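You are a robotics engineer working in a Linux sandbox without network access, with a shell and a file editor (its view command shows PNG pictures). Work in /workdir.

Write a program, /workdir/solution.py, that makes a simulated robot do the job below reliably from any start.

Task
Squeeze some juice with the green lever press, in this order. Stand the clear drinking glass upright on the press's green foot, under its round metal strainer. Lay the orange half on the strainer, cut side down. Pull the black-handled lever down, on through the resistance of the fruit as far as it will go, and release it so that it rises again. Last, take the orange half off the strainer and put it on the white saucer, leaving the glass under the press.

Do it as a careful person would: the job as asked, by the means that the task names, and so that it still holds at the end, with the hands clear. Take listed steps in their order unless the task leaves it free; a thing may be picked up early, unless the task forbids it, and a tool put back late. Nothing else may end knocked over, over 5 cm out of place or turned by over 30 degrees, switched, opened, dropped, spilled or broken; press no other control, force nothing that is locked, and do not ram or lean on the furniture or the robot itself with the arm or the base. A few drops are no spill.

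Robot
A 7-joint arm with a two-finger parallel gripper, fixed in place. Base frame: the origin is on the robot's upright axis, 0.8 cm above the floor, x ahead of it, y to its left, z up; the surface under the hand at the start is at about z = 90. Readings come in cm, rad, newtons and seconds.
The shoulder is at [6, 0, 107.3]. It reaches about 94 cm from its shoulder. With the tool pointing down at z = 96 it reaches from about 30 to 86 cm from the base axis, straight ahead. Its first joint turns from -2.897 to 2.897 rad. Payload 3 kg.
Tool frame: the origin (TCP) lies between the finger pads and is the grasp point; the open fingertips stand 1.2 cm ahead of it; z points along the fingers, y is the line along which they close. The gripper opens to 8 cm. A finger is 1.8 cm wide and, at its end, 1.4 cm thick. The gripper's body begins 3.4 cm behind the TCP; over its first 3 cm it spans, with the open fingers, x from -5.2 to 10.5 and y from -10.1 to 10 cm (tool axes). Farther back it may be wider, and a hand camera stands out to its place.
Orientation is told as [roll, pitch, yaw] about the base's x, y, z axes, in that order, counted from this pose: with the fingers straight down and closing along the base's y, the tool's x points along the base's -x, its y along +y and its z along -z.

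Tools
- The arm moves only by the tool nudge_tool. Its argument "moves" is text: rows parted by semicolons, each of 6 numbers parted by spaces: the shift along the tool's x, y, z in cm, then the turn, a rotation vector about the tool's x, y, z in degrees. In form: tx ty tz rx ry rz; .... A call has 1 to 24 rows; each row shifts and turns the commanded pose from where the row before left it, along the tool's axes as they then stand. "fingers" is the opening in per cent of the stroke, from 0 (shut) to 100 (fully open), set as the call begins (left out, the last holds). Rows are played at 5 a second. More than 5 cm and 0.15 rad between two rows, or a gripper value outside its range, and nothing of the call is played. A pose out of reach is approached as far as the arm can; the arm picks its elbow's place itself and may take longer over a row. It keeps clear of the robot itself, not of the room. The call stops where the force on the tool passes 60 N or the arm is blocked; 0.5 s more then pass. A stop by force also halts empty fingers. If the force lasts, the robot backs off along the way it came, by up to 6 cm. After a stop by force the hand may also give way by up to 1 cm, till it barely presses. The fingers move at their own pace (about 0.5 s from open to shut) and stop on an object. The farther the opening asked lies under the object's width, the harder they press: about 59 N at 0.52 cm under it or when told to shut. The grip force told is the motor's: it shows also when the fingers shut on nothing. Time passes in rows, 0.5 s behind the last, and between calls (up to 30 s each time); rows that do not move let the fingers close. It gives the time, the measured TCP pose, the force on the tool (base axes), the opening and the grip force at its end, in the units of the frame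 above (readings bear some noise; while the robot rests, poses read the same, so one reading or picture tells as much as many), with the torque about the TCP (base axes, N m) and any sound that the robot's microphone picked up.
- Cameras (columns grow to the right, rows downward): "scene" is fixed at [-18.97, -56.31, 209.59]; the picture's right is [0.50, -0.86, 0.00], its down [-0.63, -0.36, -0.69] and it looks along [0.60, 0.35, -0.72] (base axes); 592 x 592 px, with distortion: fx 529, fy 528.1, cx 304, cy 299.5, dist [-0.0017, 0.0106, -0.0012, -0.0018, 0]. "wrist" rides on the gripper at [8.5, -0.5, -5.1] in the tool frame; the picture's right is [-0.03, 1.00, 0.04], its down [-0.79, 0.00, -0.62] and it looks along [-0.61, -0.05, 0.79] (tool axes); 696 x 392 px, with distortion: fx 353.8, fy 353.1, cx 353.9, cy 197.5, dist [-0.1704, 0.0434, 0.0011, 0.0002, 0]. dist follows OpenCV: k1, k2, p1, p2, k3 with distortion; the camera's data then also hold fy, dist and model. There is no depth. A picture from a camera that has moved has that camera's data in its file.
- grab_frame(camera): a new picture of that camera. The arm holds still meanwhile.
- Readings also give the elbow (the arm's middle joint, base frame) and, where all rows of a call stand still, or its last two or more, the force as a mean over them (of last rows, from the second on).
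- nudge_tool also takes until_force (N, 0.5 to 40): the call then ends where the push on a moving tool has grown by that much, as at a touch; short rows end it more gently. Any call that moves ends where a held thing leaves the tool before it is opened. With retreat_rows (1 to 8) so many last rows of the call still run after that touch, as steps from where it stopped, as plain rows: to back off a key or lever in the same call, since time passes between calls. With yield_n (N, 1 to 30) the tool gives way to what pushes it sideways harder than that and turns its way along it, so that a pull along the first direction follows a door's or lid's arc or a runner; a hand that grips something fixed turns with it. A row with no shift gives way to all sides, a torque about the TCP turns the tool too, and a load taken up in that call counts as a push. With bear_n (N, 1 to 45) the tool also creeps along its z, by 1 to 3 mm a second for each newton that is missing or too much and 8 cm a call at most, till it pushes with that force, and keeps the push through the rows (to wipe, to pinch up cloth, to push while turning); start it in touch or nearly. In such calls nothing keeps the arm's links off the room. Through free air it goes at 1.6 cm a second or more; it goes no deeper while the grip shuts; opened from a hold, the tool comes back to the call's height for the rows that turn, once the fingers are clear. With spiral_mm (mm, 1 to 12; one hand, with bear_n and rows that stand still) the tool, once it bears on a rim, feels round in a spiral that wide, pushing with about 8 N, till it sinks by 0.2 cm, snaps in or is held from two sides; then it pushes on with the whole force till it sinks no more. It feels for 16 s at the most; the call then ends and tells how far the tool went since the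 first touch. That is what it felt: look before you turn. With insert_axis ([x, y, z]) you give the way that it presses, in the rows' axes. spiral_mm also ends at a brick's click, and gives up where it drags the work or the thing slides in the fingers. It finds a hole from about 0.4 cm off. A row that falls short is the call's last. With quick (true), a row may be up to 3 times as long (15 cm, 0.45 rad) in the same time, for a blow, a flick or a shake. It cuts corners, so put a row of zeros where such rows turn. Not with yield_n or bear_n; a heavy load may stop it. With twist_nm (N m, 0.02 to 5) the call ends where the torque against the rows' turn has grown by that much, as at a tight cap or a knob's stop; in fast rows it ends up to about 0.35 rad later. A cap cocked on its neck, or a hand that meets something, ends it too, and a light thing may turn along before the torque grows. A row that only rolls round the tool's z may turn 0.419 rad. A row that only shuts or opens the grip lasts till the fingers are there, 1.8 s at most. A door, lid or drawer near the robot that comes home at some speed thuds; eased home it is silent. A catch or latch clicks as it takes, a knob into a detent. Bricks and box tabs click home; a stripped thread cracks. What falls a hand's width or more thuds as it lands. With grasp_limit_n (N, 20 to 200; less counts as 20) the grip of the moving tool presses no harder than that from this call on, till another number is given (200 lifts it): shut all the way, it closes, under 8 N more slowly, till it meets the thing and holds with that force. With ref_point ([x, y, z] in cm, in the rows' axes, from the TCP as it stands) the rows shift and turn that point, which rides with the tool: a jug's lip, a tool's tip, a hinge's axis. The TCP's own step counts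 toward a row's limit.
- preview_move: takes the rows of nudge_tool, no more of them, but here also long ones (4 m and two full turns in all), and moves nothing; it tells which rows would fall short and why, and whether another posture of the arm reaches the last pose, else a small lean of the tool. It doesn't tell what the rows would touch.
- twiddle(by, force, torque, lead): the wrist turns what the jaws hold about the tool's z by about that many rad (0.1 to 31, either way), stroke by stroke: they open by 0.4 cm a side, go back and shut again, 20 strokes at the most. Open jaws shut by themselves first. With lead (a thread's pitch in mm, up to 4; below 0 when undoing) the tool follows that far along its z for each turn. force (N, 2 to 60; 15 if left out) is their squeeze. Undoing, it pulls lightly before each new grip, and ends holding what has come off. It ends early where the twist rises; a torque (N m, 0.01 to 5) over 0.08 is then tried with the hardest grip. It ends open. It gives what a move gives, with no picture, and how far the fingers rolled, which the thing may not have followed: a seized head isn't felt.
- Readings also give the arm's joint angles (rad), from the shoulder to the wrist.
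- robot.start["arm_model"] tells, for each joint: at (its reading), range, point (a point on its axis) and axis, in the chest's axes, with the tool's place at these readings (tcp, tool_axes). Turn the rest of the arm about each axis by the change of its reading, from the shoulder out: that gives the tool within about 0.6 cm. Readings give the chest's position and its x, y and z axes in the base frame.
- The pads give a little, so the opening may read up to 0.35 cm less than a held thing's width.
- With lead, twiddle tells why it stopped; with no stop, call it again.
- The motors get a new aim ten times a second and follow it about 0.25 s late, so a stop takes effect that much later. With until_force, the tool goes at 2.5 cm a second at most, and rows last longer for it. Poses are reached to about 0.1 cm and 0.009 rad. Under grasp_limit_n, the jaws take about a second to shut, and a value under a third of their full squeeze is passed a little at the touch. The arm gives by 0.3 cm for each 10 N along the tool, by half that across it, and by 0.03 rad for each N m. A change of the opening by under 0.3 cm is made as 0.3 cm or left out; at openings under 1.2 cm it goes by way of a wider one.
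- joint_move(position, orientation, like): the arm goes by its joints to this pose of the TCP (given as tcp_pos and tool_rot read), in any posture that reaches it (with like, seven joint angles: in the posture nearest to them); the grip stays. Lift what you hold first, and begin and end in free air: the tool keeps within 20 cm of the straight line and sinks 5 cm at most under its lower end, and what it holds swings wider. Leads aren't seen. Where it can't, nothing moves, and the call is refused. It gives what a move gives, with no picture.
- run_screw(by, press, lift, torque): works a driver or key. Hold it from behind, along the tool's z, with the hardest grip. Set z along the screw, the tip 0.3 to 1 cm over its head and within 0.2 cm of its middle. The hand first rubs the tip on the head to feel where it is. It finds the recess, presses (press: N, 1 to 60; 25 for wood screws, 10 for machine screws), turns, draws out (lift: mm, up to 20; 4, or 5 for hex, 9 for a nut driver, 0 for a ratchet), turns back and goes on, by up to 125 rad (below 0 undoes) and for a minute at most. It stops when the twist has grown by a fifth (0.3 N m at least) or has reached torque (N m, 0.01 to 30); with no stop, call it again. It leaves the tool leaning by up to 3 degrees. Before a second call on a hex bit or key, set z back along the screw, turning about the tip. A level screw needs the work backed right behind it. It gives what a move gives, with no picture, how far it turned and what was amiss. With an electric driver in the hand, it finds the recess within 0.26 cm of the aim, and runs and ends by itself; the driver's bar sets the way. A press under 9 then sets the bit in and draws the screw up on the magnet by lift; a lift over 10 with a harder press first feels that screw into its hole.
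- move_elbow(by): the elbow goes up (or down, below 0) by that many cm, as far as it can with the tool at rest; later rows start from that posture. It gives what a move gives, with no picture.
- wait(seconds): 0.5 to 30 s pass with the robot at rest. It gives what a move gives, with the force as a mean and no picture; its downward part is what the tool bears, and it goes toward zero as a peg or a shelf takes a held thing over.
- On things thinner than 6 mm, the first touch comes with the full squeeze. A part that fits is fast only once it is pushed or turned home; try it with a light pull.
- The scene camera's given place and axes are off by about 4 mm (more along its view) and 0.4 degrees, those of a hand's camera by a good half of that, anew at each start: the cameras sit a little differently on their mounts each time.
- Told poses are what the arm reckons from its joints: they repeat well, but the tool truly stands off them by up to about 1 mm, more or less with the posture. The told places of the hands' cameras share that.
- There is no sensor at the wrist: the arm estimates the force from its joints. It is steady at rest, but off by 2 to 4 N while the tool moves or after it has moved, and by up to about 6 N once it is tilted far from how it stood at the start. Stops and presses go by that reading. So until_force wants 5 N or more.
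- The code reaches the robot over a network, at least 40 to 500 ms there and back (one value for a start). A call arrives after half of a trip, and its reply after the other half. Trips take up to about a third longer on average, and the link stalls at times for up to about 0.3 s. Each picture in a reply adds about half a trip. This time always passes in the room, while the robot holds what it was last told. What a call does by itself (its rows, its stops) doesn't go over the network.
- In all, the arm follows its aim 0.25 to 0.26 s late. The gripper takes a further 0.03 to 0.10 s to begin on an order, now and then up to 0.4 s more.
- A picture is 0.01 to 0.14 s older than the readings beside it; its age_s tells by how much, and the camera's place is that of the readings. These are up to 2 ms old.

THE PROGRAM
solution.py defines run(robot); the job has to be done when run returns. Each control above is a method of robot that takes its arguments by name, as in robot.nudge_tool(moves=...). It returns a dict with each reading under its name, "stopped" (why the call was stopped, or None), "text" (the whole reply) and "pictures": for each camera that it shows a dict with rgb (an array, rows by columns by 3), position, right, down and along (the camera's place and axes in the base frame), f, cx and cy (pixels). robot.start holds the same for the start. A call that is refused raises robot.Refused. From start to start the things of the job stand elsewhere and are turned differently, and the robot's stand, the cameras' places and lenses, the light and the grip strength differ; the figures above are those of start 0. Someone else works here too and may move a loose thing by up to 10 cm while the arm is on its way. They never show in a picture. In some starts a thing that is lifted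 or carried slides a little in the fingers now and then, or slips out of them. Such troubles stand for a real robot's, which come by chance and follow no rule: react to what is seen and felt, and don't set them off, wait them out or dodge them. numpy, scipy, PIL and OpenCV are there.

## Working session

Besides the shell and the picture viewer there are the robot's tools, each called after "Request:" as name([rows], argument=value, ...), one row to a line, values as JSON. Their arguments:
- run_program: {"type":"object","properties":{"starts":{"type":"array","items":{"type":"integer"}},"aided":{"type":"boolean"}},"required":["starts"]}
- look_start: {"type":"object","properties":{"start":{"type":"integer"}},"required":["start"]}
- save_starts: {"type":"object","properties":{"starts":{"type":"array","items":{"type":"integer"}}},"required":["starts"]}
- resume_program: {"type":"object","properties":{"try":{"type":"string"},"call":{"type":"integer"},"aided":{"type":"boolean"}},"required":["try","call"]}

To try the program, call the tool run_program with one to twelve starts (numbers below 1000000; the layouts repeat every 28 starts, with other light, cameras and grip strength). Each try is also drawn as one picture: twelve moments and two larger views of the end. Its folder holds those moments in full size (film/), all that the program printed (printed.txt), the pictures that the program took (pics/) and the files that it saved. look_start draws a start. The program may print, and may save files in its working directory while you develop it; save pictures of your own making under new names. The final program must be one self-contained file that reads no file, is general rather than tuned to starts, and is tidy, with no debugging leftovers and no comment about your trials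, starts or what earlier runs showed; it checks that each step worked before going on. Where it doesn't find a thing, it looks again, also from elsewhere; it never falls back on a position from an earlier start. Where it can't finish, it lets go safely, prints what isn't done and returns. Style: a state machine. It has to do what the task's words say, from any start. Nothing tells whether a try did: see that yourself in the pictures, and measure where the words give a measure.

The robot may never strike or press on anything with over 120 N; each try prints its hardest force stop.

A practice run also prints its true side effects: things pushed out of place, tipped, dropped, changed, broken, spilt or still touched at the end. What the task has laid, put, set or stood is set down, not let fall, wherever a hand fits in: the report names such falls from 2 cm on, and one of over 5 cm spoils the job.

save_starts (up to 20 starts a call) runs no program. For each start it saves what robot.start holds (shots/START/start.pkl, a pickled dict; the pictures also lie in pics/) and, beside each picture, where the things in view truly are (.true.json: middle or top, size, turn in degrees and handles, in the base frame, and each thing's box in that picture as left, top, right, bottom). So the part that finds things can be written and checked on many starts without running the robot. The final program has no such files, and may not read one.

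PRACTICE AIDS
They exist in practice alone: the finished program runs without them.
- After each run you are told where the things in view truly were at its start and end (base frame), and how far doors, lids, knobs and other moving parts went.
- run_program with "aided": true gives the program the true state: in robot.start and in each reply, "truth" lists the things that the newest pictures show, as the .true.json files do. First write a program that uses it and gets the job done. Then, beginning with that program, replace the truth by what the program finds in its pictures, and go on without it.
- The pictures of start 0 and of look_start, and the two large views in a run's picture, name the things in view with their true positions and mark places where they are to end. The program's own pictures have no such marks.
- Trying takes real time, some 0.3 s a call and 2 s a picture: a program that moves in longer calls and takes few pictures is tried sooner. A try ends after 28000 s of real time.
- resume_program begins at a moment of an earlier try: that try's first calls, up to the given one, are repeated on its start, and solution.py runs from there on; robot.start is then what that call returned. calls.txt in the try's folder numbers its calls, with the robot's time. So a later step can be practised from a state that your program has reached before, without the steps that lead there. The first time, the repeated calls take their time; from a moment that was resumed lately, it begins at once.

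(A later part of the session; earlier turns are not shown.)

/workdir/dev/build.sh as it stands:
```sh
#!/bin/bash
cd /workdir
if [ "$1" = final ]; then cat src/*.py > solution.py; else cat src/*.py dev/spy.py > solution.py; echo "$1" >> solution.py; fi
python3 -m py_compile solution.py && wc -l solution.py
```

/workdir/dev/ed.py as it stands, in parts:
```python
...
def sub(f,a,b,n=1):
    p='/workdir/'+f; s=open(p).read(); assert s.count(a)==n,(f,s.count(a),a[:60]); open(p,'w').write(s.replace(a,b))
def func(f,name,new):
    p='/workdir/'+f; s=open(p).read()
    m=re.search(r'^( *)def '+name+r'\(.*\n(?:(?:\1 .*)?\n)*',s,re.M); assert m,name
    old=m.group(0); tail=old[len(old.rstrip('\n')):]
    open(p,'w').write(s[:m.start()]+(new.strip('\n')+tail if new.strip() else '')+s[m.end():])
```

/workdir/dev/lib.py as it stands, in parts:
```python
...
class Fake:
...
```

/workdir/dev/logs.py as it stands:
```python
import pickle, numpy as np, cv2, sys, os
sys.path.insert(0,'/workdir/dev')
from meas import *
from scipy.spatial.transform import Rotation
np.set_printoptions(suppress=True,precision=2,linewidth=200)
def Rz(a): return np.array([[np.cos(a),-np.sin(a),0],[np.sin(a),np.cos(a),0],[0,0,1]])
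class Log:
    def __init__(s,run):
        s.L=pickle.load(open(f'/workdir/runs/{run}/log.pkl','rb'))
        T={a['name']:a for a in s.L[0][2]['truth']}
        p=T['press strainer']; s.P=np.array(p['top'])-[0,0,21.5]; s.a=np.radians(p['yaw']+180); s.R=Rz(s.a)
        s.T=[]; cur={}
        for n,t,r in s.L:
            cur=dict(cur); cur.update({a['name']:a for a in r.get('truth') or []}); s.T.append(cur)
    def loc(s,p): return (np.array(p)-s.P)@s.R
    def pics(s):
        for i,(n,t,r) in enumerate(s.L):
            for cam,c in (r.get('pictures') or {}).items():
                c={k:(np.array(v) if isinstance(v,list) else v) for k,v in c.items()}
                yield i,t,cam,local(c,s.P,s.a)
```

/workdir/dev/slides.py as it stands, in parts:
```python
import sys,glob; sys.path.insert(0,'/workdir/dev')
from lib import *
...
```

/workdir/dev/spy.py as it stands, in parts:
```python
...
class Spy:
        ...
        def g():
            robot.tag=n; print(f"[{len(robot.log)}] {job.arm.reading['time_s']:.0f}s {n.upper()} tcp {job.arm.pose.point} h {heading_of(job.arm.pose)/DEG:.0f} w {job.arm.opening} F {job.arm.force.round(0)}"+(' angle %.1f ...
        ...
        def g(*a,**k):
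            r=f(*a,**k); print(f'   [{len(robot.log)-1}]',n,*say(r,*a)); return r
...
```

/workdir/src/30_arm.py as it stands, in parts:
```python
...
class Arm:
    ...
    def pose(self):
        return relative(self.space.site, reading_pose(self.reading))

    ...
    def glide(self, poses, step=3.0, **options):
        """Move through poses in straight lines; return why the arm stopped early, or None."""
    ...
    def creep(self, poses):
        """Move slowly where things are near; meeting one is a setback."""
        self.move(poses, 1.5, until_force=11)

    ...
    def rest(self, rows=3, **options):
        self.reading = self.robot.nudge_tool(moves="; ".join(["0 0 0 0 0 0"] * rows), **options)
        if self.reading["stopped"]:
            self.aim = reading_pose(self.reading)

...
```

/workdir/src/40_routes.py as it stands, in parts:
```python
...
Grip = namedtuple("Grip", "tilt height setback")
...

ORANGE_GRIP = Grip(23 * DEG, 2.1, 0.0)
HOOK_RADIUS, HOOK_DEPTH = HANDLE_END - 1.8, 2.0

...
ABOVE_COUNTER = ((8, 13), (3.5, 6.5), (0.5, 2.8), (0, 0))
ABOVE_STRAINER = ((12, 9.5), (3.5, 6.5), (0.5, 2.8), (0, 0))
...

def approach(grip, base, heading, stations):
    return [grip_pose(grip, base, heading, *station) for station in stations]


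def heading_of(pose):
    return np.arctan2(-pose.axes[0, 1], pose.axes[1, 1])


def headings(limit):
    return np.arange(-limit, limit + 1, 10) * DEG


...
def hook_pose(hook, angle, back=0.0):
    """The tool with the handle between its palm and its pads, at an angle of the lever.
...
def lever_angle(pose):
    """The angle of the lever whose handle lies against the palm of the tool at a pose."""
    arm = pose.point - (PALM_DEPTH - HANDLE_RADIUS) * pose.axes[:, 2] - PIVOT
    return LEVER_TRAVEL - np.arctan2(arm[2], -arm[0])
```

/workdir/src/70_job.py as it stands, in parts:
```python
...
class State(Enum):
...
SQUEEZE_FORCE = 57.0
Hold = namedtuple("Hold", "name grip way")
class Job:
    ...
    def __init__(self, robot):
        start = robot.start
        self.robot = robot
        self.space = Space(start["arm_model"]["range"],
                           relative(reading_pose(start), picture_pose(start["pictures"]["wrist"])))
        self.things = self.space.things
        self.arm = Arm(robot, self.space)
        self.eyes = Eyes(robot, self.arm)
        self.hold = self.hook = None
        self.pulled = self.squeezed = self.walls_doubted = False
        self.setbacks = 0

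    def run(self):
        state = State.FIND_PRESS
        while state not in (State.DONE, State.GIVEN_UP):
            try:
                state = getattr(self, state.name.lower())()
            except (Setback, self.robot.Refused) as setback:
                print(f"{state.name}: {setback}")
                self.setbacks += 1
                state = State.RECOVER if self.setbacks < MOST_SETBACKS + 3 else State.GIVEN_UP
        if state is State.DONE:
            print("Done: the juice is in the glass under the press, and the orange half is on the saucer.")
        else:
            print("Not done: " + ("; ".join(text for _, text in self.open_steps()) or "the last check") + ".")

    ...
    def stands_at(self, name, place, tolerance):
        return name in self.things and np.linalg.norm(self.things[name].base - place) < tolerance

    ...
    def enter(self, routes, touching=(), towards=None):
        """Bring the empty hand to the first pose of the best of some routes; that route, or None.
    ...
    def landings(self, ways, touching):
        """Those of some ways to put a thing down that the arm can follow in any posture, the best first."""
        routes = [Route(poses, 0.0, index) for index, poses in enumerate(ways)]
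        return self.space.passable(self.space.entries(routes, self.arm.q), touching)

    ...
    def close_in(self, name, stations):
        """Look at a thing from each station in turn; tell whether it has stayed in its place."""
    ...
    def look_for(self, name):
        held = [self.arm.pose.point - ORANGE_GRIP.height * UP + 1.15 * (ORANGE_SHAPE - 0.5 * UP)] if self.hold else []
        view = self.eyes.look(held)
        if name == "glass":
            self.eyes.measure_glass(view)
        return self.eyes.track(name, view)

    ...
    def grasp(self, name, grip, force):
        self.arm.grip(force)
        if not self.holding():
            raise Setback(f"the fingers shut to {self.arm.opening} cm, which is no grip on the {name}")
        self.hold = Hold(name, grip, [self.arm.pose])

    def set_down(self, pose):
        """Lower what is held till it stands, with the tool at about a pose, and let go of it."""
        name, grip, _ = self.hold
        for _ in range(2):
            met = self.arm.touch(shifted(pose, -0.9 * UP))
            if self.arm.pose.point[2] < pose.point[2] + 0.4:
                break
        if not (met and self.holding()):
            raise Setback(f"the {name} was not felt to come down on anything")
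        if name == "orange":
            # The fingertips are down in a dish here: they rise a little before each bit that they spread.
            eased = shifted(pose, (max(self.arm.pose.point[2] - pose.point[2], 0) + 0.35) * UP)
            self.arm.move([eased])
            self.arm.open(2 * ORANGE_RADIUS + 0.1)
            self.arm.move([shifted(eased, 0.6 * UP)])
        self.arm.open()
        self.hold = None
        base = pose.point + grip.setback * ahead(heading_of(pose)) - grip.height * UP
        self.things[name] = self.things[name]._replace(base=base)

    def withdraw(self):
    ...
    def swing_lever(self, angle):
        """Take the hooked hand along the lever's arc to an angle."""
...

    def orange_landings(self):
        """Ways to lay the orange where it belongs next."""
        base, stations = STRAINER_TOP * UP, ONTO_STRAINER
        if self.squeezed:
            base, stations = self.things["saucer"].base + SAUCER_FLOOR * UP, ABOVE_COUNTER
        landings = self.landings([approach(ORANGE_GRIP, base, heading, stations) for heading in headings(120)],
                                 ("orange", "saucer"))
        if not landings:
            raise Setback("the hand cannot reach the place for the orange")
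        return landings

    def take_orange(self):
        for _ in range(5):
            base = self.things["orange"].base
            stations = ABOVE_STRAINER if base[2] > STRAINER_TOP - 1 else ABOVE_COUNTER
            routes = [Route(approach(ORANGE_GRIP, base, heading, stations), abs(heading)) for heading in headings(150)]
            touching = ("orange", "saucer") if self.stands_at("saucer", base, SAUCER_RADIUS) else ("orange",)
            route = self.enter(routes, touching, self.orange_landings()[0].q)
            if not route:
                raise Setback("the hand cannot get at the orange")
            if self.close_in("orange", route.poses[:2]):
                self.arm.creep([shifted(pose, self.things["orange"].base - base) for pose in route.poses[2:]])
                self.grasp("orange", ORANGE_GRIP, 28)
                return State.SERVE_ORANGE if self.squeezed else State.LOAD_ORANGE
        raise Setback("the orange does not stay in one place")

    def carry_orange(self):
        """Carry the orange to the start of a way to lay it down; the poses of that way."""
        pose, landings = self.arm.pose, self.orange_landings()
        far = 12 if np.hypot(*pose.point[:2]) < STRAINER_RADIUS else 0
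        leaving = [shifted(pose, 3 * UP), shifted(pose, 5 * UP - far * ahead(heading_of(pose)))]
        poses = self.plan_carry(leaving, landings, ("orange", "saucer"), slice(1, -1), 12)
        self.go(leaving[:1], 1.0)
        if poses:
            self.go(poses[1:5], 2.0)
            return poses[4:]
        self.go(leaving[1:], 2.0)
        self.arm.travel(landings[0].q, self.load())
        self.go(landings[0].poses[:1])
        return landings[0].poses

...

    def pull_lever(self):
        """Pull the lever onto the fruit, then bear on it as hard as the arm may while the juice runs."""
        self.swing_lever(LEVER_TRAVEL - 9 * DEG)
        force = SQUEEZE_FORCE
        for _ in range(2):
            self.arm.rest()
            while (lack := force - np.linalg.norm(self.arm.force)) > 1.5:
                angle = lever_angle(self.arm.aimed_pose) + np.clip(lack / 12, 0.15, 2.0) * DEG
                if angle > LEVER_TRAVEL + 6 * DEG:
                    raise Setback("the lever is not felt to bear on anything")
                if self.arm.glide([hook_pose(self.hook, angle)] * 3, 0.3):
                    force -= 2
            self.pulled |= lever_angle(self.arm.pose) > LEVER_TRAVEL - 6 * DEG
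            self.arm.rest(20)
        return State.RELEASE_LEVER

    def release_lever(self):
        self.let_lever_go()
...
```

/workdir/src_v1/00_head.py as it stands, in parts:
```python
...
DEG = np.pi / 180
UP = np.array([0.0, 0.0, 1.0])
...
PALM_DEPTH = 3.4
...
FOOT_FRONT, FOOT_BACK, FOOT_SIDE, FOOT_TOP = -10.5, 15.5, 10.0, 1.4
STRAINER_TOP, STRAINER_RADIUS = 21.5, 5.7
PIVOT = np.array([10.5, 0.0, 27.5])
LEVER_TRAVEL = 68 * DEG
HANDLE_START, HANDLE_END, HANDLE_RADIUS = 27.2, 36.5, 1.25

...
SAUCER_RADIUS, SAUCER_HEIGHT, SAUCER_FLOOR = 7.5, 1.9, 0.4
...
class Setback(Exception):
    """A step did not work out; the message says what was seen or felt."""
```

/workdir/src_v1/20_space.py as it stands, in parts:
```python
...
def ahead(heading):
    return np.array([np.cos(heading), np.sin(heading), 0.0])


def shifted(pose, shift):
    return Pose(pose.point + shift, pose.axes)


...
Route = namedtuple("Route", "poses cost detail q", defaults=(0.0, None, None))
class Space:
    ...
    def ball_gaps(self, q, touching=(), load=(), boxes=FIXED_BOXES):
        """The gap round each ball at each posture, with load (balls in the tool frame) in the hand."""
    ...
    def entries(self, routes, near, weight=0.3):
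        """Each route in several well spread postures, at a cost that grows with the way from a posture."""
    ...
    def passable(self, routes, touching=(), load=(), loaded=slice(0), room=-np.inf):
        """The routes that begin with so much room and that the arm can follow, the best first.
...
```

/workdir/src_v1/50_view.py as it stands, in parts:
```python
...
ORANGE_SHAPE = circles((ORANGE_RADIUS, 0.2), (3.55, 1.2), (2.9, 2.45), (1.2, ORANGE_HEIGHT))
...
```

```bash
cd /workdir && cat > dev/t4.py <<'E'
from lib import *
for run in ('017_start40','017_start39','015_start14'):
    f=Fake(run); sp=f.sp
    for grip in (ORANGE_GRIP,Grip(23*DEG,2.1,0.5),Grip(29*DEG,2.1,0.6)):
        o=[]
        for x,y in ((0,0),(0.5,0),(1,0),(1.5,0),(2,0),(3,0),(1.5,1.5),(0,2.5)):
            base=np.array([x,y,STRAINER_TOP])
            routes=[Route(approach(grip,base,h,ABOVE_STRAINER),abs(h),h) for h in headings(150)]
            ok=sp.passable(sp.entries(routes,f.arm.q),('orange',),room=1.5)
            o.append(len({r.detail for r in ok}))
        print(run,np.array(grip),o)
base=np.array([0.83,0,STRAINER_TOP])
for p in approach(ORANGE_GRIP,base,0,ABOVE_STRAINER):
    q=sp.entries([Route([p])],f.arm.q); g=sp.ball_gaps(np.array([r.q for r in q])); k=g.min(1).argmax(); print(g[k].min(),sp.balls[g[k].argmin()])
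E
cd dev; python3 t4.py
```

```text
017_start40 [0.4 2.1 0. ] [9, 9, 0, 0, 0, 0, 0, 10]
017_start40 [0.4 2.1 0.5] [11, 11, 9, 0, 0, 0, 0, 11]
017_start40 [0.51 2.1  0.6 ] [13, 13, 13, 11, 0, 0, 11, 12]
017_start39 [0.4 2.1 0. ] [9, 9, 0, 0, 0, 0, 0, 10]
017_start39 [0.4 2.1 0.5] [11, 11, 9, 0, 0, 0, 0, 12]
017_start39 [0.51 2.1  0.6 ] [12, 12, 12, 11, 0, 0, 11, 13]
015_start14 [0.4 2.1 0. ] [9, 9, 0, 0, 0, 0, 0, 10]
015_start14 [0.4 2.1 0.5] [11, 11, 9, 0, 0, 0, 0, 12]
015_start14 [0.51 2.1  0.6 ] [13, 13, 13, 11, 0, 0, 11, 14]
8.966430473327637 [ 6.  -4.2  0.6 -4.5  1.2]
1.504474925994873 [ 6.  -4.2 -0.6 -6.5  1.2]
-0.05363209247589107 [ 6.  -4.2 -0.6 -4.5  1.2]
0.7015663862228394 [ 6.  -4.2 -0.6 -6.5  1.2]
```

```bash
cd /workdir && cat > /tmp/e.py <<'E'
import sys; sys.path.insert(0,'/workdir/dev')
from ed import *
f='src/40_routes.py'
sub(f,'ORANGE_GRIP = Grip(23 * DEG, 2.1, 0.0)\n','''# The flatter grip reaches an orange half that lies far back on the strainer.
ORANGE_GRIP, FLATTER_ORANGE_GRIP = Grip(23 * DEG, 2.1, 0.0), Grip(31 * DEG, 2.1, 0.7)
''')
sub(f,'''def approach(''','''def gripped_base(grip, pose):
    """Where a thing's base is while the tool grips it at a pose."""
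    return pose.point + grip.setback * ahead(heading_of(pose)) - grip.height * UP


def approach(''')
sub(f,'pose.point - (PALM_DEPTH - HANDLE_RADIUS) * pose.axes[:, 2] - PIVOT','pose.point - HOOK_DEPTH * pose.axes[:, 2] - PIVOT')
sub('src/00_head.py','HANDLE_START, HANDLE_END, HANDLE_RADIUS = 27.2, 36.5, 1.25','HANDLE_START, HANDLE_END = 27.2, 36.5')
f='src/70_job.py'
func(f,'pull_lever','''
    def pull_lever(self):
        """Pull the lever onto the fruit, then bear on it as hard as the arm may while the juice runs."""
        self.swing_lever(LEVER_TRAVEL - 9 * DEG)
        force = SQUEEZE_FORCE
        for _ in range(2):
            self.arm.rest()
            while (lack := force - np.linalg.norm(self.arm.force)) > 1.5:
                angle = lever_angle(self.arm.aimed_pose) + np.clip(lack / 12, 0.2, 2.0) * DEG
                if angle > LEVER_TRAVEL + 7 * DEG:
                    break
                if self.arm.glide([hook_pose(self.hook, angle)] * 3, 0.3):
                    force -= 2
            self.pulled |= lever_angle(self.arm.pose) > LEVER_TRAVEL - 6 * DEG and lack < 12
            self.arm.rest(20)
        return State.RELEASE_LEVER
''')
sub(f,'''        held = [self.arm.pose.point - ORANGE_GRIP.height * UP + 1.15 * (ORANGE_SHAPE - 0.5 * UP)] if self.hold else []
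''','''        held = [gripped_base(self.hold.grip, self.arm.pose) + 1.15 * (ORANGE_SHAPE - 0.5 * UP)] if self.hold else []
''')
sub(f,'''        base = pose.point + grip.setback * ahead(heading_of(pose)) - grip.height * UP
        self.things[name] = self.things[name]._replace(base=base)
''','''        self.things[name] = self.things[name]._replace(base=gripped_base(grip, pose))
        self.set_down_by_hand.add(name)
''')
sub(f,'''        self.hold = Hold(name, grip, [self.arm.pose])
''','''        self.hold = Hold(name, grip, [self.arm.pose])
        self.set_down_by_hand.discard(name)
''')
sub(f,'''        self.hold = self.hook = None
''','''        self.hold = self.hook = None
        self.set_down_by_hand = set()
''')
func(f,'open_steps','''
    def is_placed(self, name, place, tolerance):
        return name in self.set_down_by_hand and self.stands_at(name, place, tolerance)

    def open_steps(self):
        """The steps that remain by what was last seen, in order: their first states and their words."""
        if not self.is_placed("glass", FOOT_TOP * UP, 1.6):
            yield State.TAKE_GLASS, "standing the glass under the strainer"
        if not self.squeezed:
            if not self.is_placed("orange", STRAINER_TOP * UP, 1.1):
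                yield State.TAKE_ORANGE, "laying the orange half on the strainer"
            yield State.HOOK_LEVER, "squeezing it with the lever"
        saucer = self.things.get("saucer")
        if not (self.squeezed and saucer and self.is_placed("orange", saucer.base, 2.5)):
            yield State.TAKE_ORANGE, "putting the orange half on the saucer"
''')
sub(f,'''    def orange_landings(self):''','''    def orange_landings(self, grip):''')
sub(f,'''self.landings([approach(ORANGE_GRIP, base, heading, stations) for heading in headings(120)],''','''self.landings([approach(grip, base, heading, stations) for heading in headings(120)],''')
sub(f,'self.arm.pose, self.orange_landings()','self.arm.pose, self.orange_landings(self.hold.grip)')
func(f,'take_orange','''
    def take_orange(self):
        """Grip the orange half low across its dome, wherever it lies."""
        for _ in range(5):
            base = self.things["orange"].base
            stations = ABOVE_STRAINER if base[2] > STRAINER_TOP - 1 else ABOVE_COUNTER
            touching = ("orange", "saucer") if self.stands_at("saucer", base, SAUCER_RADIUS + 2.5) else ("orange",)
            for grip in (ORANGE_GRIP, FLATTER_ORANGE_GRIP):
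                routes = [Route(approach(grip, base, heading, stations), abs(heading)) for heading in headings(150)]
                route = self.enter(routes, touching, self.orange_landings(grip)[0].q)
                if route:
                    break
            else:
                raise Setback("the hand cannot get at the orange")
            if self.close_in("orange", route.poses[:2]):
                self.arm.creep([shifted(pose, self.things["orange"].base - base) for pose in route.poses[2:]])
                self.grasp("orange", grip, 28)
                return State.SERVE_ORANGE if self.squeezed else State.LOAD_ORANGE
        raise Setback("the orange does not stay in one place")
''')
E
python3 /tmp/e.py; grep -n HANDLE_RADIUS src/*; dev/mock2.sh 0 28 0; dev/build.sh
```

```text
median/max time,cpu [229.24   6.62] [241.52   9.14]
median/max time,cpu [230.65   6.45] [241.46   7.32]
1464 solution.py
```

Request:
run_program(starts=[33,34,35,36,37,38,41,42,44,45,46,50], aided=true)

```text
start 33: the program ran to its end; ended at 291 s after 163 calls; force stops 0; side effects: none; picture: runs/018_start33/film.png
truly, at the start (base frame, cm): juice glass middle [39.2, -12.8, 95.1], turned -105.0 degrees; foot of the orange press top [58.9, 12.6, 91.8], turned -178.0 degrees; orange half middle [35.8, 30.7, 91.8]; press strainer top [58.9, 12.6, 111.9], turned -178.0 degrees; orange press lever middle [62.5, 12.7, 132.0], turned to -0.0 degrees (shut 0.0, open 68.0); saucer middle [71.1, 35.6, 91.4], turned -155.0 degrees; carbonator clamp lever middle [64.4, -25.2, 125.5], turned to 0.0 degrees (shut 0.0, open 60.0); gas cylinder valve middle [71.8, -33.9, 122.1], turned to 0.0 degrees (shut 0.0, open 90.0); gas key middle [66.9, -18.6, 101.4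], slid to -0.0 (shut 0.0, open 0.4); table water bottle middle [41.8, -40.0, 100.4], turned -37.0 degrees
truly, at the end (base frame, cm): juice glass middle [58.8, 12.0, 96.5], turned -116.0 degrees; foot of the orange press top [58.9, 12.6, 91.8], turned -178.0 degrees; orange half middle [71.0, 35.4, 92.2]; press strainer top [58.9, 12.6, 111.9], turned -178.0 degrees; orange press lever middle [62.5, 12.7, 132.0], turned to -0.0 degrees (shut 0.0, open 68.0); saucer middle [71.2, 35.6, 91.4], turned -155.0 degrees; carbonator clamp lever middle [64.4, -25.2, 125.5], turned to 0.0 degrees (shut 0.0, open 60.0); nut mill run key middle [53.1, 48.9, 105.4], slid to -0.0 (shut 0.0, open 0.4); gas key middle [66.9, -18.6, 101.4], slid to -0.0 (shut 0.0, open 0.4)
truly, parts that move: orange press lever turns from 0 (shut) to 68 (open) degrees: -0 at the start, -0 to 65 on the way, -0 at the end; carbonator clamp lever turns from 0 (shut) to 60 (open) degrees: 0 at the start, 0 to 0 on the way, 0 at the end; gas cylinder valve turns from 0 (shut) to 90 (open) degrees: 0 at the start, 0 to 0 on the way, 0 at the end; gas key slides from 0 (shut) to 4 (open) mm: -0 at the start, -0 to -0 on the way, -0 at the end; nut mill run key slides from 0 (shut) to 4 (open) mm: -0 at the start, -0 to -0 on the way, -0 at the end; nut hopper lid turns from 0 (shut) to 100 (open) degrees: -0 at the start, -0 to -0 on the way, -0 at the end; nut butter mill power switch turns from -25 (shut) to 25 (open) degrees: -25 at the start, -25 to -25 on the way, -25 at the end; top label drawer slides from 0 (shut) to 400 (open) mm: 0 at the start, 0 to 0 on the way, 0 at the end
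Done: the juice is in the glass under the press, and the orange half is on the saucer.

start 34: the program ran to its end; ended at 253 s after 151 calls; force stops 0; side effects: none; picture: runs/018_start34/film.png
truly, at the start (base frame, cm): juice glass middle [44.4, 8.4, 94.7], turned -24.0 degrees; foot of the orange press top [53.3, 32.7, 91.2], turned -142.0 degrees; orange half middle [23.7, 36.3, 91.2]; press strainer top [53.3, 32.7, 111.3], turned -142.0 degrees; orange press lever middle [56.2, 35.0, 131.4], turned to -0.0 degrees (shut 0.0, open 68.0); saucer middle [33.9, 22.3, 90.8], turned 32.0 degrees; carbonator clamp lever middle [79.9, 5.3, 125.0], turned to 0.0 degrees (shut 0.0, open 60.0); gas cylinder valve middle [91.0, 2.6, 121.5], turned to 0.0 degrees (shut 0.0, open 90.0); gas key middle [78.1, 12.1, 100.8], slid to -0.0 (shut 0.0, open 0.4)
truly, at the end (base frame, cm): juice glass middle [53.6, 31.9, 96.1], turned -54.0 degrees; foot of the orange press top [53.3, 32.7, 91.2], turned -142.0 degrees; orange half middle [33.9, 22.1, 91.6]; press strainer top [53.3, 32.7, 111.3], turned -142.0 degrees; orange press lever middle [56.2, 35.0, 131.4], turned to -0.0 degrees (shut 0.0, open 68.0); saucer middle [33.9, 22.3, 90.8], turned 32.0 degrees; carbonator clamp lever middle [79.9, 5.3, 125.0], turned to 0.0 degrees (shut 0.0, open 60.0); gas key middle [78.1, 12.1, 100.8], slid to -0.0 (shut 0.0, open 0.4)
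truly, parts that move: orange press lever turns from 0 (shut) to 68 (open) degrees: -0 at the start, -0 to 66.9 on the way, -0 at the end; carbonator clamp lever turns from 0 (shut) to 60 (open) degrees: 0 at the start, 0 to 0 on the way, 0 at the end; gas cylinder valve turns from 0 (shut) to 90 (open) degrees: 0 at the start, 0 to 0 on the way, 0 at the end; gas key slides from 0 (shut) to 4 (open) mm: -0 at the start, -0 to -0 on the way, -0 at the end; nut mill run key slides from 0 (shut) to 4 (open) mm: -0 at the start, -0 to -0 on the way, -0 at the end; nut hopper lid turns from 0 (shut) to 100 (open) degrees: -0 at the start, -0 to -0 on the way, -0 at the end; nut butter mill power switch turns from -25 (shut) to 25 (open) degrees: -25 at the start, -25 to -25 on the way, -25 at the end; top label drawer slides from 0 (shut) to 400 (open) mm: 0 at the start, 0 to 0 on the way, 0 at the end
Done: the juice is in the glass under the press, and the orange half is on the saucer.

start 35: the program ran to its end; ended at 290 s after 190 calls; force stops 0; side effects: none; picture: runs/018_start35/film.png
truly, at the start (base frame, cm): juice glass middle [38.5, 29.1, 94.2], turned -27.0 degrees; foot of the orange press top [50.3, 41.6, 90.4], turned -140.0 degrees; orange half middle [19.6, 43.3, 90.4]; press strainer top [50.3, 41.6, 110.5], turned -140.0 degrees; orange press lever middle [53.0, 43.9, 130.6], turned to -0.0 degrees (shut 0.0, open 68.0); saucer middle [34.0, 53.0, 90.0], turned 40.0 degrees; carbonator clamp lever middle [77.5, 14.8, 124.1], turned to 0.0 degrees (shut 0.0, open 60.0); table water bottle middle [71.4, -17.6, 99.0], turned -30.0 degrees; gas cylinder valve middle [88.7, 12.4, 120.7], turned to 0.0 degrees (shut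 0.0, open 90.0); farm milk bottle middle [81.5, -22.1, 97.5], turned -50.0 degrees
truly, at the end (base frame, cm): juice glass middle [50.7, 41.0, 95.6], turned -27.0 degrees; foot of the orange press top [50.3, 41.6, 90.4], turned -140.0 degrees; orange half middle [33.9, 52.8, 90.8]; press strainer top [50.3, 41.6, 110.5], turned -140.0 degrees; orange press lever middle [53.0, 43.9, 130.6], turned to -0.0 degrees (shut 0.0, open 68.0); saucer middle [34.0, 53.0, 90.0], turned 40.0 degrees; carbonator clamp lever middle [77.5, 14.8, 124.1], turned to 0.0 degrees (shut 0.0, open 60.0); nut mill run key middle [23.7, 67.0, 104.0], slid to -0.0 (shut 0.0, open 0.4); gas key middle [75.5, 21.6, 100.0], slid to -0.0 (shut 0.0, open 0.4)
truly, parts that move: orange press lever turns from 0 (shut) to 68 (open) degrees: -0 at the start, -0 to 66.9 on the way, -0 at the end; carbonator clamp lever turns from 0 (shut) to 60 (open) degrees: 0 at the start, 0 to 0 on the way, 0 at the end; gas cylinder valve turns from 0 (shut) to 90 (open) degrees: 0 at the start, 0 to 0 on the way, 0 at the end; gas key slides from 0 (shut) to 4 (open) mm: -0 at the start, -0 to -0 on the way, -0 at the end; nut mill run key slides from 0 (shut) to 4 (open) mm: -0 at the start, -0 to -0 on the way, -0 at the end; nut hopper lid turns from 0 (shut) to 100 (open) degrees: -0 at the start, -0 to -0 on the way, -0 at the end; nut butter mill power switch turns from -25 (shut) to 25 (open) degrees: -25 at the start, -25 to -25 on the way, -25 at the end; top label drawer slides from 0 (shut) to 400 (open) mm: 0 at the start, 0 to 0 on the way, 0 at the end
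SERVE_ORANGE: stopped in row 3: the held thing left the tool; the commanded pose is now the measured one
Done: the juice is in the glass under the press, and the orange half is on the saucer.

start 36: the program ran to its end; ended at 551 s after 271 calls; force stops 0; side effects: orange half on the floor; orange half was dropped, not set down; picture: runs/018_start36/film.png
truly, at the start (base frame, cm): juice glass middle [51.4, 10.8, 96.2], turned -135.0 degrees; foot of the orange press top [54.6, 31.3, 92.3], turned -179.0 degrees; orange half middle [31.8, 50.5, 92.3]; press strainer top [54.6, 31.3, 112.4], turned -179.0 degrees; orange press lever middle [58.2, 31.3, 132.5], turned to -0.0 degrees (shut 0.0, open 68.0); saucer middle [58.3, 54.3, 91.9], turned 40.0 degrees; carbonator clamp lever middle [59.2, -6.7, 126.0], turned to 0.0 degrees (shut 0.0, open 60.0); gas cylinder valve middle [66.4, -15.6, 122.6], turned to 0.0 degrees (shut 0.0, open 90.0); gas key middle [61.9, -0.1, 101.9], slid to -0.0 (shut 0.0, open 0.4)
truly, at the end (base frame, cm): juice glass middle [54.4, 30.4, 97.6], turned -86.0 degrees; foot of the orange press top [54.6, 31.3, 92.3], turned -179.0 degrees; press strainer top [54.6, 31.3, 112.4], turned -179.0 degrees; orange press lever middle [58.2, 31.3, 132.5], turned to -0.0 degrees (shut 0.0, open 68.0); saucer middle [58.3, 54.3, 91.9], turned 40.0 degrees; nut mill run key middle [49.7, 67.7, 105.9], slid to -0.0 (shut 0.0, open 0.4); nut hopper lid middle [62.1, 75.4, 145.5], turned to -0.0 degrees (shut 0.0, open 100.0)
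truly, parts that move: orange press lever turns from 0 (shut) to 68 (open) degrees: -0 at the start, -0 to 64.2 on the way, -0 at the end; carbonator clamp lever turns from 0 (shut) to 60 (open) degrees: 0 at the start, 0 to 0 on the way, 0 at the end; gas cylinder valve turns from 0 (shut) to 90 (open) degrees: 0 at the start, 0 to 0 on the way, 0 at the end; gas key slides from 0 (shut) to 4 (open) mm: -0 at the start, -0 to -0 on the way, -0 at the end; nut mill run key slides from 0 (shut) to 4 (open) mm: -0 at the start, -0 to -0 on the way, -0 at the end; nut hopper lid turns from 0 (shut) to 100 (open) degrees: -0 at the start, -0 to -0 on the way, -0 at the end; top label drawer slides from 0 (shut) to 400 (open) mm: 0 at the start, 0 to 0 on the way, 0 at the end; nut butter mill power switch turns from -25 (shut) to 25 (open) degrees: -25 at the start, -25 to -25 on the way, -25 at the end
STAGE_GLASS: stopped in row 10: the held thing left the tool; the commanded pose is now the measured one
SERVE_ORANGE: stopped in row 4: the held thing left the tool; the commanded pose is now the measured one
SURVEY: not found: orange
SURVEY: not found: orange
Not done: putting the orange half on the saucer.

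start 37: the program ran to its end; ended at 312 s after 182 calls; force stops 0; side effects: none; picture: runs/018_start37/film.png
truly, at the start (base frame, cm): juice glass middle [50.7, -29.9, 94.4], turned -136.0 degrees; foot of the orange press top [66.1, 9.9, 90.7], turned -180.0 degrees; orange half middle [44.1, 29.5, 90.7]; press strainer top [66.1, 9.9, 110.8], turned -180.0 degrees; orange press lever middle [69.7, 9.9, 130.9], turned to -0.0 degrees (shut 0.0, open 68.0); saucer middle [62.5, 34.1, 90.3], turned -56.0 degrees; carbonator clamp lever middle [70.0, -28.1, 124.4], turned to 0.0 degrees (shut 0.0, open 60.0)
truly, at the end (base frame, cm): juice glass middle [65.7, 9.1, 95.8], turned -147.0 degrees; orange half middle [62.3, 34.2, 91.1]; press strainer top [66.1, 9.9, 110.8], turned -180.0 degrees; orange press lever middle [69.7, 9.9, 130.9], turned to -0.0 degrees (shut 0.0, open 68.0); saucer middle [62.7, 34.1, 90.3], turned -56.0 degrees; carbonator clamp lever middle [70.0, -28.1, 124.4], turned to 0.0 degrees (shut 0.0, open 60.0); gas key middle [72.8, -21.6, 100.3], slid to -0.0 (shut 0.0, open 0.4)
truly, parts that move: orange press lever turns from 0 (shut) to 68 (open) degrees: -0 at the start, -0 to 66.4 on the way, -0 at the end; carbonator clamp lever turns from 0 (shut) to 60 (open) degrees: 0 at the start, 0 to 0 on the way, 0 at the end; nut mill run key slides from 0 (shut) to 4 (open) mm: -0 at the start, -0 to -0 on the way, -0 at the end; nut hopper lid turns from 0 (shut) to 100 (open) degrees: -0 at the start, -0 to -0 on the way, -0 at the end; nut butter mill power switch turns from -25 (shut) to 25 (open) degrees: -25 at the start, -25 to -25 on the way, -25 at the end; gas key slides from 0 (shut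) to 4 (open) mm: -0 at the start, -0 to -0 on the way, -0 at the end; gas cylinder valve turns from 0 (shut) to 90 (open) degrees: 0 at the start, 0 to 0 on the way, 0 at the end; top label drawer slides from 0 (shut) to 400 (open) mm: 0 at the start, 0 to 0 on the way, 0 at the end
TAKE_GLASS: stopped in row 8: the force on the tool changed by as much as was asked; the commanded pose now lies on the row's line, as far along as the tool got
Done: the juice is in the glass under the press, and the orange half is on the saucer.

start 38: the program ran to its end; ended at 238 s after 145 calls; force stops 0; side effects: none; picture: runs/018_start38/film.png
truly, at the start (base frame, cm): juice glass middle [45.1, -12.2, 95.7], turned 49.0 degrees; foot of the orange press top [63.1, 7.7, 92.4], turned -180.0 degrees; orange half middle [41.7, 26.7, 92.4]; press strainer top [63.1, 7.7, 112.5], turned -180.0 degrees; orange press lever middle [66.8, 7.7, 132.6], turned to -0.0 degrees (shut 0.0, open 68.0); saucer middle [62.5, 24.3, 92.0], turned 62.0 degrees; carbonator clamp lever middle [67.2, -30.3, 126.1], turned to 0.0 degrees (shut 0.0, open 60.0)
truly, at the end (base frame, cm): juice glass middle [63.0, 7.1, 97.1], turned 40.0 degrees; foot of the orange press top [63.1, 7.7, 92.4], turned -180.0 degrees; orange half middle [62.3, 24.3, 92.8]; press strainer top [63.1, 7.7, 112.5], turned -180.0 degrees; orange press lever middle [66.8, 7.7, 132.6], turned to -0.0 degrees (shut 0.0, open 68.0); saucer middle [62.5, 24.6, 92.0], turned 62.0 degrees; nut mill run key middle [58.7, 44.1, 106.0], slid to -0.0 (shut 0.0, open 0.4); carbonator clamp lever middle [67.2, -30.3, 126.1], turned to 0.0 degrees (shut 0.0, open 60.0); gas key middle [70.0,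 -23.8, 102.0], slid to -0.0 (shut 0.0, open 0.4)
truly, parts that move: orange press lever turns from 0 (shut) to 68 (open) degrees: -0 at the start, -0 to 64.1 on the way, -0 at the end; carbonator clamp lever turns from 0 (shut) to 60 (open) degrees: 0 at the start, 0 to 0 on the way, 0 at the end; nut mill run key slides from 0 (shut) to 4 (open) mm: -0 at the start, -0 to -0 on the way, -0 at the end; nut hopper lid turns from 0 (shut) to 100 (open) degrees: -0 at the start, -0 to -0 on the way, -0 at the end; gas key slides from 0 (shut) to 4 (open) mm: -0 at the start, -0 to -0 on the way, -0 at the end; top label drawer slides from 0 (shut) to 400 (open) mm: 0 at the start, 0 to 0 on the way, 0 at the end; nut butter mill power switch turns from -25 (shut) to 25 (open) degrees: -25 at the start, -25 to -25 on the way, -25 at the end
Done: the juice is in the glass under the press, and the orange half is on the saucer.

start 41: the program ran to its end; ended at 243 s after 147 calls; force stops 0; side effects: none; picture: runs/018_start41/film.png
truly, at the start (base frame, cm): juice glass middle [24.9, -22.8, 95.2], turned -84.0 degrees; foot of the orange press top [58.0, -26.9, 92.0], turned 134.0 degrees; orange half middle [56.8, 3.2, 92.0]; press strainer top [58.0, -26.9, 112.1], turned 134.0 degrees; orange press lever middle [60.5, -29.5, 132.1], turned to -0.0 degrees (shut 0.0, open 68.0); saucer middle [73.1, -16.1, 91.5], turned 133.0 degrees; nut mill run key middle [81.2, 1.5, 105.6], slid to -0.0 (shut 0.0, open 0.4); nut hopper lid middle [95.3, -2.2, 145.1], turned to -0.0 degrees (shut 0.0, open 100.0)
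truly, at the end (base frame, cm): juice glass middle [57.5, -27.2, 96.6], turned -123.0 degrees; orange half middle [73.0, -16.0, 92.4]; press strainer top [58.0, -26.9, 112.1], turned 134.0 degrees; orange press lever middle [60.5, -29.5, 132.1], turned to -0.0 degrees (shut 0.0, open 68.0); saucer middle [73.2, -16.2, 91.5], turned 133.0 degrees; nut mill run key middle [81.2, 1.5, 105.6], slid to -0.0 (shut 0.0, open 0.4); carbonator clamp lever middle [33.4, -56.2, 125.7], turned to 0.0 degrees (shut 0.0, open 60.0); gas key middle [40.1, -53.7, 101.6], slid to -0.0 (shut 0.0, open 0.4)
truly, parts that move: orange press lever turns from 0 (shut) to 68 (open) degrees: -0 at the start, -0 to 64.7 on the way, -0 at the end; nut mill run key slides from 0 (shut) to 4 (open) mm: -0 at the start, -0 to -0 on the way, -0 at the end; nut hopper lid turns from 0 (shut) to 100 (open) degrees: -0 at the start, -0 to -0 on the way, -0 at the end; nut butter mill power switch turns from -25 (shut) to 25 (open) degrees: -25 at the start, -25 to -25 on the way, -25 at the end; carbonator clamp lever turns from 0 (shut) to 60 (open) degrees: 0 at the start, 0 to 0 on the way, 0 at the end; gas key slides from 0 (shut) to 4 (open) mm: -0 at the start, -0 to -0 on the way, -0 at the end; gas cylinder valve turns from 0 (shut) to 90 (open) degrees: 0 at the start, 0 to 0 on the way, 0 at the end; top label drawer slides from 0 (shut) to 400 (open) mm: 0 at the start, 0 to 0 on the way, 0 at the end
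Done: the juice is in the glass under the press, and the orange half is on the saucer.

start 42: the program ran to its end; ended at 263 s after 145 calls; force stops 0; side effects: none; picture: runs/018_start42/film.png
truly, at the start (base frame, cm): juice glass middle [50.9, 22.9, 95.0], turned 22.0 degrees; foot of the orange press top [41.7, 44.3, 91.5], turned -140.0 degrees; orange half middle [11.8, 44.9, 91.5]; press strainer top [41.7, 44.3, 111.6], turned -140.0 degrees; orange press lever middle [44.4, 46.6, 131.6], turned to -0.0 degrees (shut 0.0, open 68.0); saucer middle [25.5, 58.6, 91.0], turned 61.0 degrees; carbonator clamp lever middle [68.9, 17.6, 125.2], turned to 0.0 degrees (shut 0.0, open 60.0); table water bottle middle [61.1, -11.3, 100.1], turned -35.0 degrees; gas cylinder valve middle [80.2, 15.2, 121.7], turned to 0.0 degrees (shut 0.0, open 90.0); farm milk bottle middle [73.1, -19.3, 98.6], turned -50.0 degrees; gas key middle [67.0, 24.4, 101.1], slid to -0.0 (shut 0.0, open 0.4)
truly, at the end (base frame, cm): juice glass middle [42.1, 43.7, 96.4], turned 51.0 degrees; orange half middle [25.5, 58.5, 91.9]; press strainer top [41.7, 44.3, 111.6], turned -140.0 degrees; orange press lever middle [44.4, 46.6, 131.6], turned to -0.0 degrees (shut 0.0, open 68.0); saucer middle [25.5, 58.7, 91.0], turned 61.0 degrees; carbonator clamp lever middle [68.9, 17.6, 125.2], turned to 0.0 degrees (shut 0.0, open 60.0); nut mill run key middle [15.0, 69.6, 105.1], slid to -0.0 (shut 0.0, open 0.4); gas key middle [67.0, 24.4, 101.1], slid to -0.0 (shut 0.0, open 0.4)
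truly, parts that move: orange press lever turns from 0 (shut) to 68 (open) degrees: -0 at the start, -0 to 67.1 on the way, -0 at the end; carbonator clamp lever turns from 0 (shut) to 60 (open) degrees: 0 at the start, 0 to 0 on the way, 0 at the end; gas cylinder valve turns from 0 (shut) to 90 (open) degrees: 0 at the start, 0 to 0 on the way, 0 at the end; gas key slides from 0 (shut) to 4 (open) mm: -0 at the start, -0 to -0 on the way, -0 at the end; nut mill run key slides from 0 (shut) to 4 (open) mm: -0 at the start, -0 to -0 on the way, -0 at the end; nut hopper lid turns from 0 (shut) to 100 (open) degrees: -0 at the start, -0 to -0 on the way, -0 at the end; nut butter mill power switch turns from -25 (shut) to 25 (open) degrees: -25 at the start, -25 to -25 on the way, -25 at the end; top label drawer slides from 0 (shut) to 400 (open) mm: 0 at the start, 0 to 0 on the way, 0 at the end
Done: the juice is in the glass under the press, and the orange half is on the saucer.

start 44: the program ran to its end; ended at 249 s after 158 calls; force stops 0; side effects: none; picture: runs/018_start44/film.png
truly, at the start (base frame, cm): juice glass middle [39.3, 17.5, 94.9], turned 120.0 degrees; foot of the orange press top [53.8, 28.3, 91.0], turned -140.0 degrees; orange half middle [24.8, 31.1, 91.0]; press strainer top [53.8, 28.3, 111.1], turned -140.0 degrees; orange press lever middle [56.6, 30.6, 131.2], turned to -0.0 degrees (shut 0.0, open 68.0); saucer middle [54.2, 53.3, 90.6], turned -35.0 degrees; carbonator clamp lever middle [81.2, 1.6, 124.7], turned to 0.0 degrees (shut 0.0, open 60.0); gas cylinder valve middle [92.4, -0.7, 121.2], turned to 0.0 degrees (shut 0.0, open 90.0); gas key middle [79.2, 8.4, 100.6], slid to -0.0 (shut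 0.0, open 0.4)
truly, at the end (base frame, cm): juice glass middle [54.2, 27.5, 96.3], turned 70.0 degrees; orange half middle [53.8, 53.1, 91.4]; press strainer top [53.8, 28.3, 111.1], turned -140.0 degrees; orange press lever middle [56.6, 30.6, 131.2], turned to -0.0 degrees (shut 0.0, open 68.0); saucer middle [54.3, 53.4, 90.6], turned -34.0 degrees; nut mill run key middle [27.1, 53.5, 104.6], slid to -0.0 (shut 0.0, open 0.4); carbonator clamp lever middle [81.2, 1.6, 124.7], turned to 0.0 degrees (shut 0.0, open 60.0); gas key middle [79.2, 8.4, 100.6], slid to -0.0 (shut 0.0, open 0.4)
truly, parts that move: orange press lever turns from 0 (shut) to 68 (open) degrees: -0 at the start, -0 to 66.1 on the way, -0 at the end; carbonator clamp lever turns from 0 (shut) to 60 (open) degrees: 0 at the start, 0 to 0 on the way, 0 at the end; gas cylinder valve turns from 0 (shut) to 90 (open) degrees: 0 at the start, 0 to 0 on the way, 0 at the end; gas key slides from 0 (shut) to 4 (open) mm: -0 at the start, -0 to -0 on the way, -0 at the end; nut mill run key slides from 0 (shut) to 4 (open) mm: -0 at the start, -0 to -0 on the way, -0 at the end; nut hopper lid turns from 0 (shut) to 100 (open) degrees: -0 at the start, -0 to -0 on the way, -0 at the end; top label drawer slides from 0 (shut) to 400 (open) mm: 0 at the start, 0 to 0 on the way, 0 at the end
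Done: the juice is in the glass under the press, and the orange half is on the saucer.

start 45: the program ran to its end; ended at 326 s after 189 calls; force stops 0; side effects: none; picture: runs/018_start45/film.png
truly, at the start (base frame, cm): juice glass middle [44.6, 31.7, 94.5], turned 1.0 degrees; foot of the orange press top [34.3, 55.9, 91.1], turned -129.0 degrees; orange half middle [6.5, 51.3, 91.1]; press strainer top [34.3, 55.9, 111.2], turned -129.0 degrees; orange press lever middle [36.6, 58.7, 131.3], turned to -0.0 degrees (shut 0.0, open 68.0); saucer middle [21.2, 68.4, 90.7], turned 117.0 degrees; carbonator clamp lever middle [66.3, 35.0, 124.9], turned to 0.0 degrees (shut 0.0, open 60.0); table water bottle middle [64.6, -0.2, 99.7], turned -62.0 degrees; gas cylinder valve middle [77.7, 34.8, 121.4], turned to 0.0 degrees (shut 0.0, open 90.0); farm milk bottle middle [77.5, -0.4, 98.2], turned -39.0 degrees
truly, at the end (base frame, cm): juice glass middle [34.6, 55.5, 95.9], turned 17.0 degrees; orange half middle [21.2, 68.3, 91.5]; press strainer top [34.3, 55.9, 111.2], turned -129.0 degrees; orange press lever middle [36.6, 58.7, 131.3], turned to -0.0 degrees (shut 0.0, open 68.0); saucer middle [21.2, 68.4, 90.7], turned 117.0 degrees; nut mill run key middle [3.3, 75.6, 104.7], slid to -0.0 (shut 0.0, open 0.4); carbonator clamp lever middle [66.3, 35.0, 124.9], turned to 0.0 degrees (shut 0.0, open 60.0); gas key middle [63.0, 41.3, 100.7], slid to -0.0 (shut 0.0, open 0.4)
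truly, parts that move: orange press lever turns from 0 (shut) to 68 (open) degrees: -0 at the start, -0 to 66.8 on the way, -0 at the end; carbonator clamp lever turns from 0 (shut) to 60 (open) degrees: 0 at the start, 0 to 0 on the way, 0 at the end; gas cylinder valve turns from 0 (shut) to 90 (open) degrees: 0 at the start, 0 to 0 on the way, 0 at the end; gas key slides from 0 (shut) to 4 (open) mm: -0 at the start, -0 to -0 on the way, -0 at the end; nut mill run key slides from 0 (shut) to 4 (open) mm: -0 at the start, -0 to -0 on the way, -0 at the end; nut hopper lid turns from 0 (shut) to 100 (open) degrees: -0 at the start, -0 to -0 on the way, -0 at the end; nut butter mill power switch turns from -25 (shut) to 25 (open) degrees: -25 at the start, -25 to -25 on the way, -25 at the end; top label drawer slides from 0 (shut) to 400 (open) mm: 0 at the start, 0 to 0 on the way, 0 at the end
STAGE_GLASS: stopped in row 13: the held thing left the tool; the commanded pose is now the measured one
Done: the juice is in the glass under the press, and the orange half is on the saucer.

start 46: the program ran to its end; ended at 258 s after 158 calls; force stops 0; side effects: none; picture: runs/018_start46/film.png
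truly, at the start (base frame, cm): juice glass middle [41.7, 27.0, 94.2], turned 111.0 degrees; foot of the orange press top [58.4, 38.3, 90.9], turned 174.0 degrees; orange half middle [38.4, 60.8, 90.9]; press strainer top [58.4, 38.3, 111.0], turned 174.0 degrees; orange press lever middle [62.0, 37.9, 131.0], turned to -0.0 degrees (shut 0.0, open 68.0); saucer middle [59.5, 60.4, 90.4], turned 62.0 degrees; carbonator clamp lever middle [58.1, 0.1, 124.6], turned to 0.0 degrees (shut 0.0, open 60.0); gas cylinder valve middle [64.2, -9.7, 121.1], turned to 0.0 degrees (shut 0.0, open 90.0); gas key middle [61.7, 6.2, 100.5], slid to -0.0 (shut 0.0, open 0.4)
truly, at the end (base frame, cm): juice glass middle [58.3, 37.8, 95.6], turned -165.0 degrees; foot of the orange press top [58.4, 38.3, 90.9], turned 174.0 degrees; orange half middle [59.3, 60.3, 91.3]; press strainer top [58.4, 38.3, 111.0], turned 174.0 degrees; orange press lever middle [62.0, 37.9, 131.0], turned to -0.0 degrees (shut 0.0, open 68.0); saucer middle [59.7, 60.5, 90.4], turned 62.0 degrees; carbonator clamp lever middle [58.1, 0.1, 124.6], turned to 0.0 degrees (shut 0.0, open 60.0); gas key middle [61.7, 6.2, 100.5], slid to -0.0 (shut 0.0, open 0.4)
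truly, parts that move: orange press lever turns from 0 (shut) to 68 (open) degrees: -0 at the start, -0 to 66.9 on the way, -0 at the end; carbonator clamp lever turns from 0 (shut) to 60 (open) degrees: 0 at the start, 0 to 0 on the way, 0 at the end; gas cylinder valve turns from 0 (shut) to 90 (open) degrees: 0 at the start, 0 to 0 on the way, 0 at the end; gas key slides from 0 (shut) to 4 (open) mm: -0 at the start, -0 to -0 on the way, -0 at the end; nut mill run key slides from 0 (shut) to 4 (open) mm: -0 at the start, -0 to -0 on the way, -0 at the end; nut hopper lid turns from 0 (shut) to 100 (open) degrees: -0 at the start, -0 to -0 on the way, -0 at the end; nut butter mill power switch turns from -25 (shut) to 25 (open) degrees: -25 at the start, -25 to -25 on the way, -25 at the end; top label drawer slides from 0 (shut) to 400 (open) mm: 0 at the start, 0 to 0 on the way, 0 at the end
Done: the juice is in the glass under the press, and the orange half is on the saucer.

start 50: the program ran to its end; ended at 276 s after 151 calls; force stops 1, the hardest at 60 N; side effects: none; picture: runs/018_start50/film.png
truly, at the start (base frame, cm): juice glass middle [34.0, 24.8, 94.3], turned -94.0 degrees; foot of the orange press top [44.5, 48.7, 91.0], turned -140.0 degrees; orange half middle [15.6, 50.5, 91.0]; press strainer top [44.5, 48.7, 111.1], turned -140.0 degrees; orange press lever middle [47.3, 51.1, 131.2], turned to -0.0 degrees (shut 0.0, open 68.0); saucer middle [27.3, 65.9, 90.6], turned -145.0 degrees; carbonator clamp lever middle [72.0, 22.2, 124.7], turned to 0.0 degrees (shut 0.0, open 60.0); table water bottle middle [66.9, -9.8, 99.6], turned -69.0 degrees; gas cylinder valve middle [83.2, 19.9, 121.2], turned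 to 0.0 degrees (shut 0.0, open 90.0); farm milk bottle middle [76.3, -14.7, 98.1], turned -50.0 degrees
truly, at the end (base frame, cm): juice glass middle [45.0, 48.0, 95.7], turned -134.0 degrees; orange half middle [27.2, 65.7, 91.4]; press strainer top [44.5, 48.7, 111.1], turned -140.0 degrees; orange press lever middle [47.3, 51.1, 131.2], turned to -0.0 degrees (shut 0.0, open 68.0); saucer middle [27.3, 66.0, 90.6], turned -145.0 degrees; nut mill run key middle [17.8, 73.9, 104.6], slid to -0.0 (shut 0.0, open 0.4); carbonator clamp lever middle [72.0, 22.2, 124.7], turned to 0.0 degrees (shut 0.0, open 60.0); gas key middle [70.0, 29.0, 100.6], slid to -0.0 (shut 0.0, open 0.4)
truly, parts that move: orange press lever turns from 0 (shut) to 68 (open) degrees: -0 at the start, -0 to 66.5 on the way, -0 at the end; carbonator clamp lever turns from 0 (shut) to 60 (open) degrees: 0 at the start, 0 to 0 on the way, 0 at the end; gas cylinder valve turns from 0 (shut) to 90 (open) degrees: 0 at the start, 0 to 0 on the way, 0 at the end; gas key slides from 0 (shut) to 4 (open) mm: -0 at the start, -0 to -0 on the way, -0 at the end; nut mill run key slides from 0 (shut) to 4 (open) mm: -0 at the start, -0 to -0 on the way, -0 at the end; nut hopper lid turns from 0 (shut) to 100 (open) degrees: -0 at the start, -0 to -0 on the way, -0 at the end; nut butter mill power switch turns from -25 (shut) to 25 (open) degrees: -25 at the start, -25 to -25 on the way, -25 at the end; top label drawer slides from 0 (shut) to 400 (open) mm: 0 at the start, 0 to 0 on the way, 0 at the end
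Done: the juice is in the glass under the press, and the orange half is on the saucer.
```

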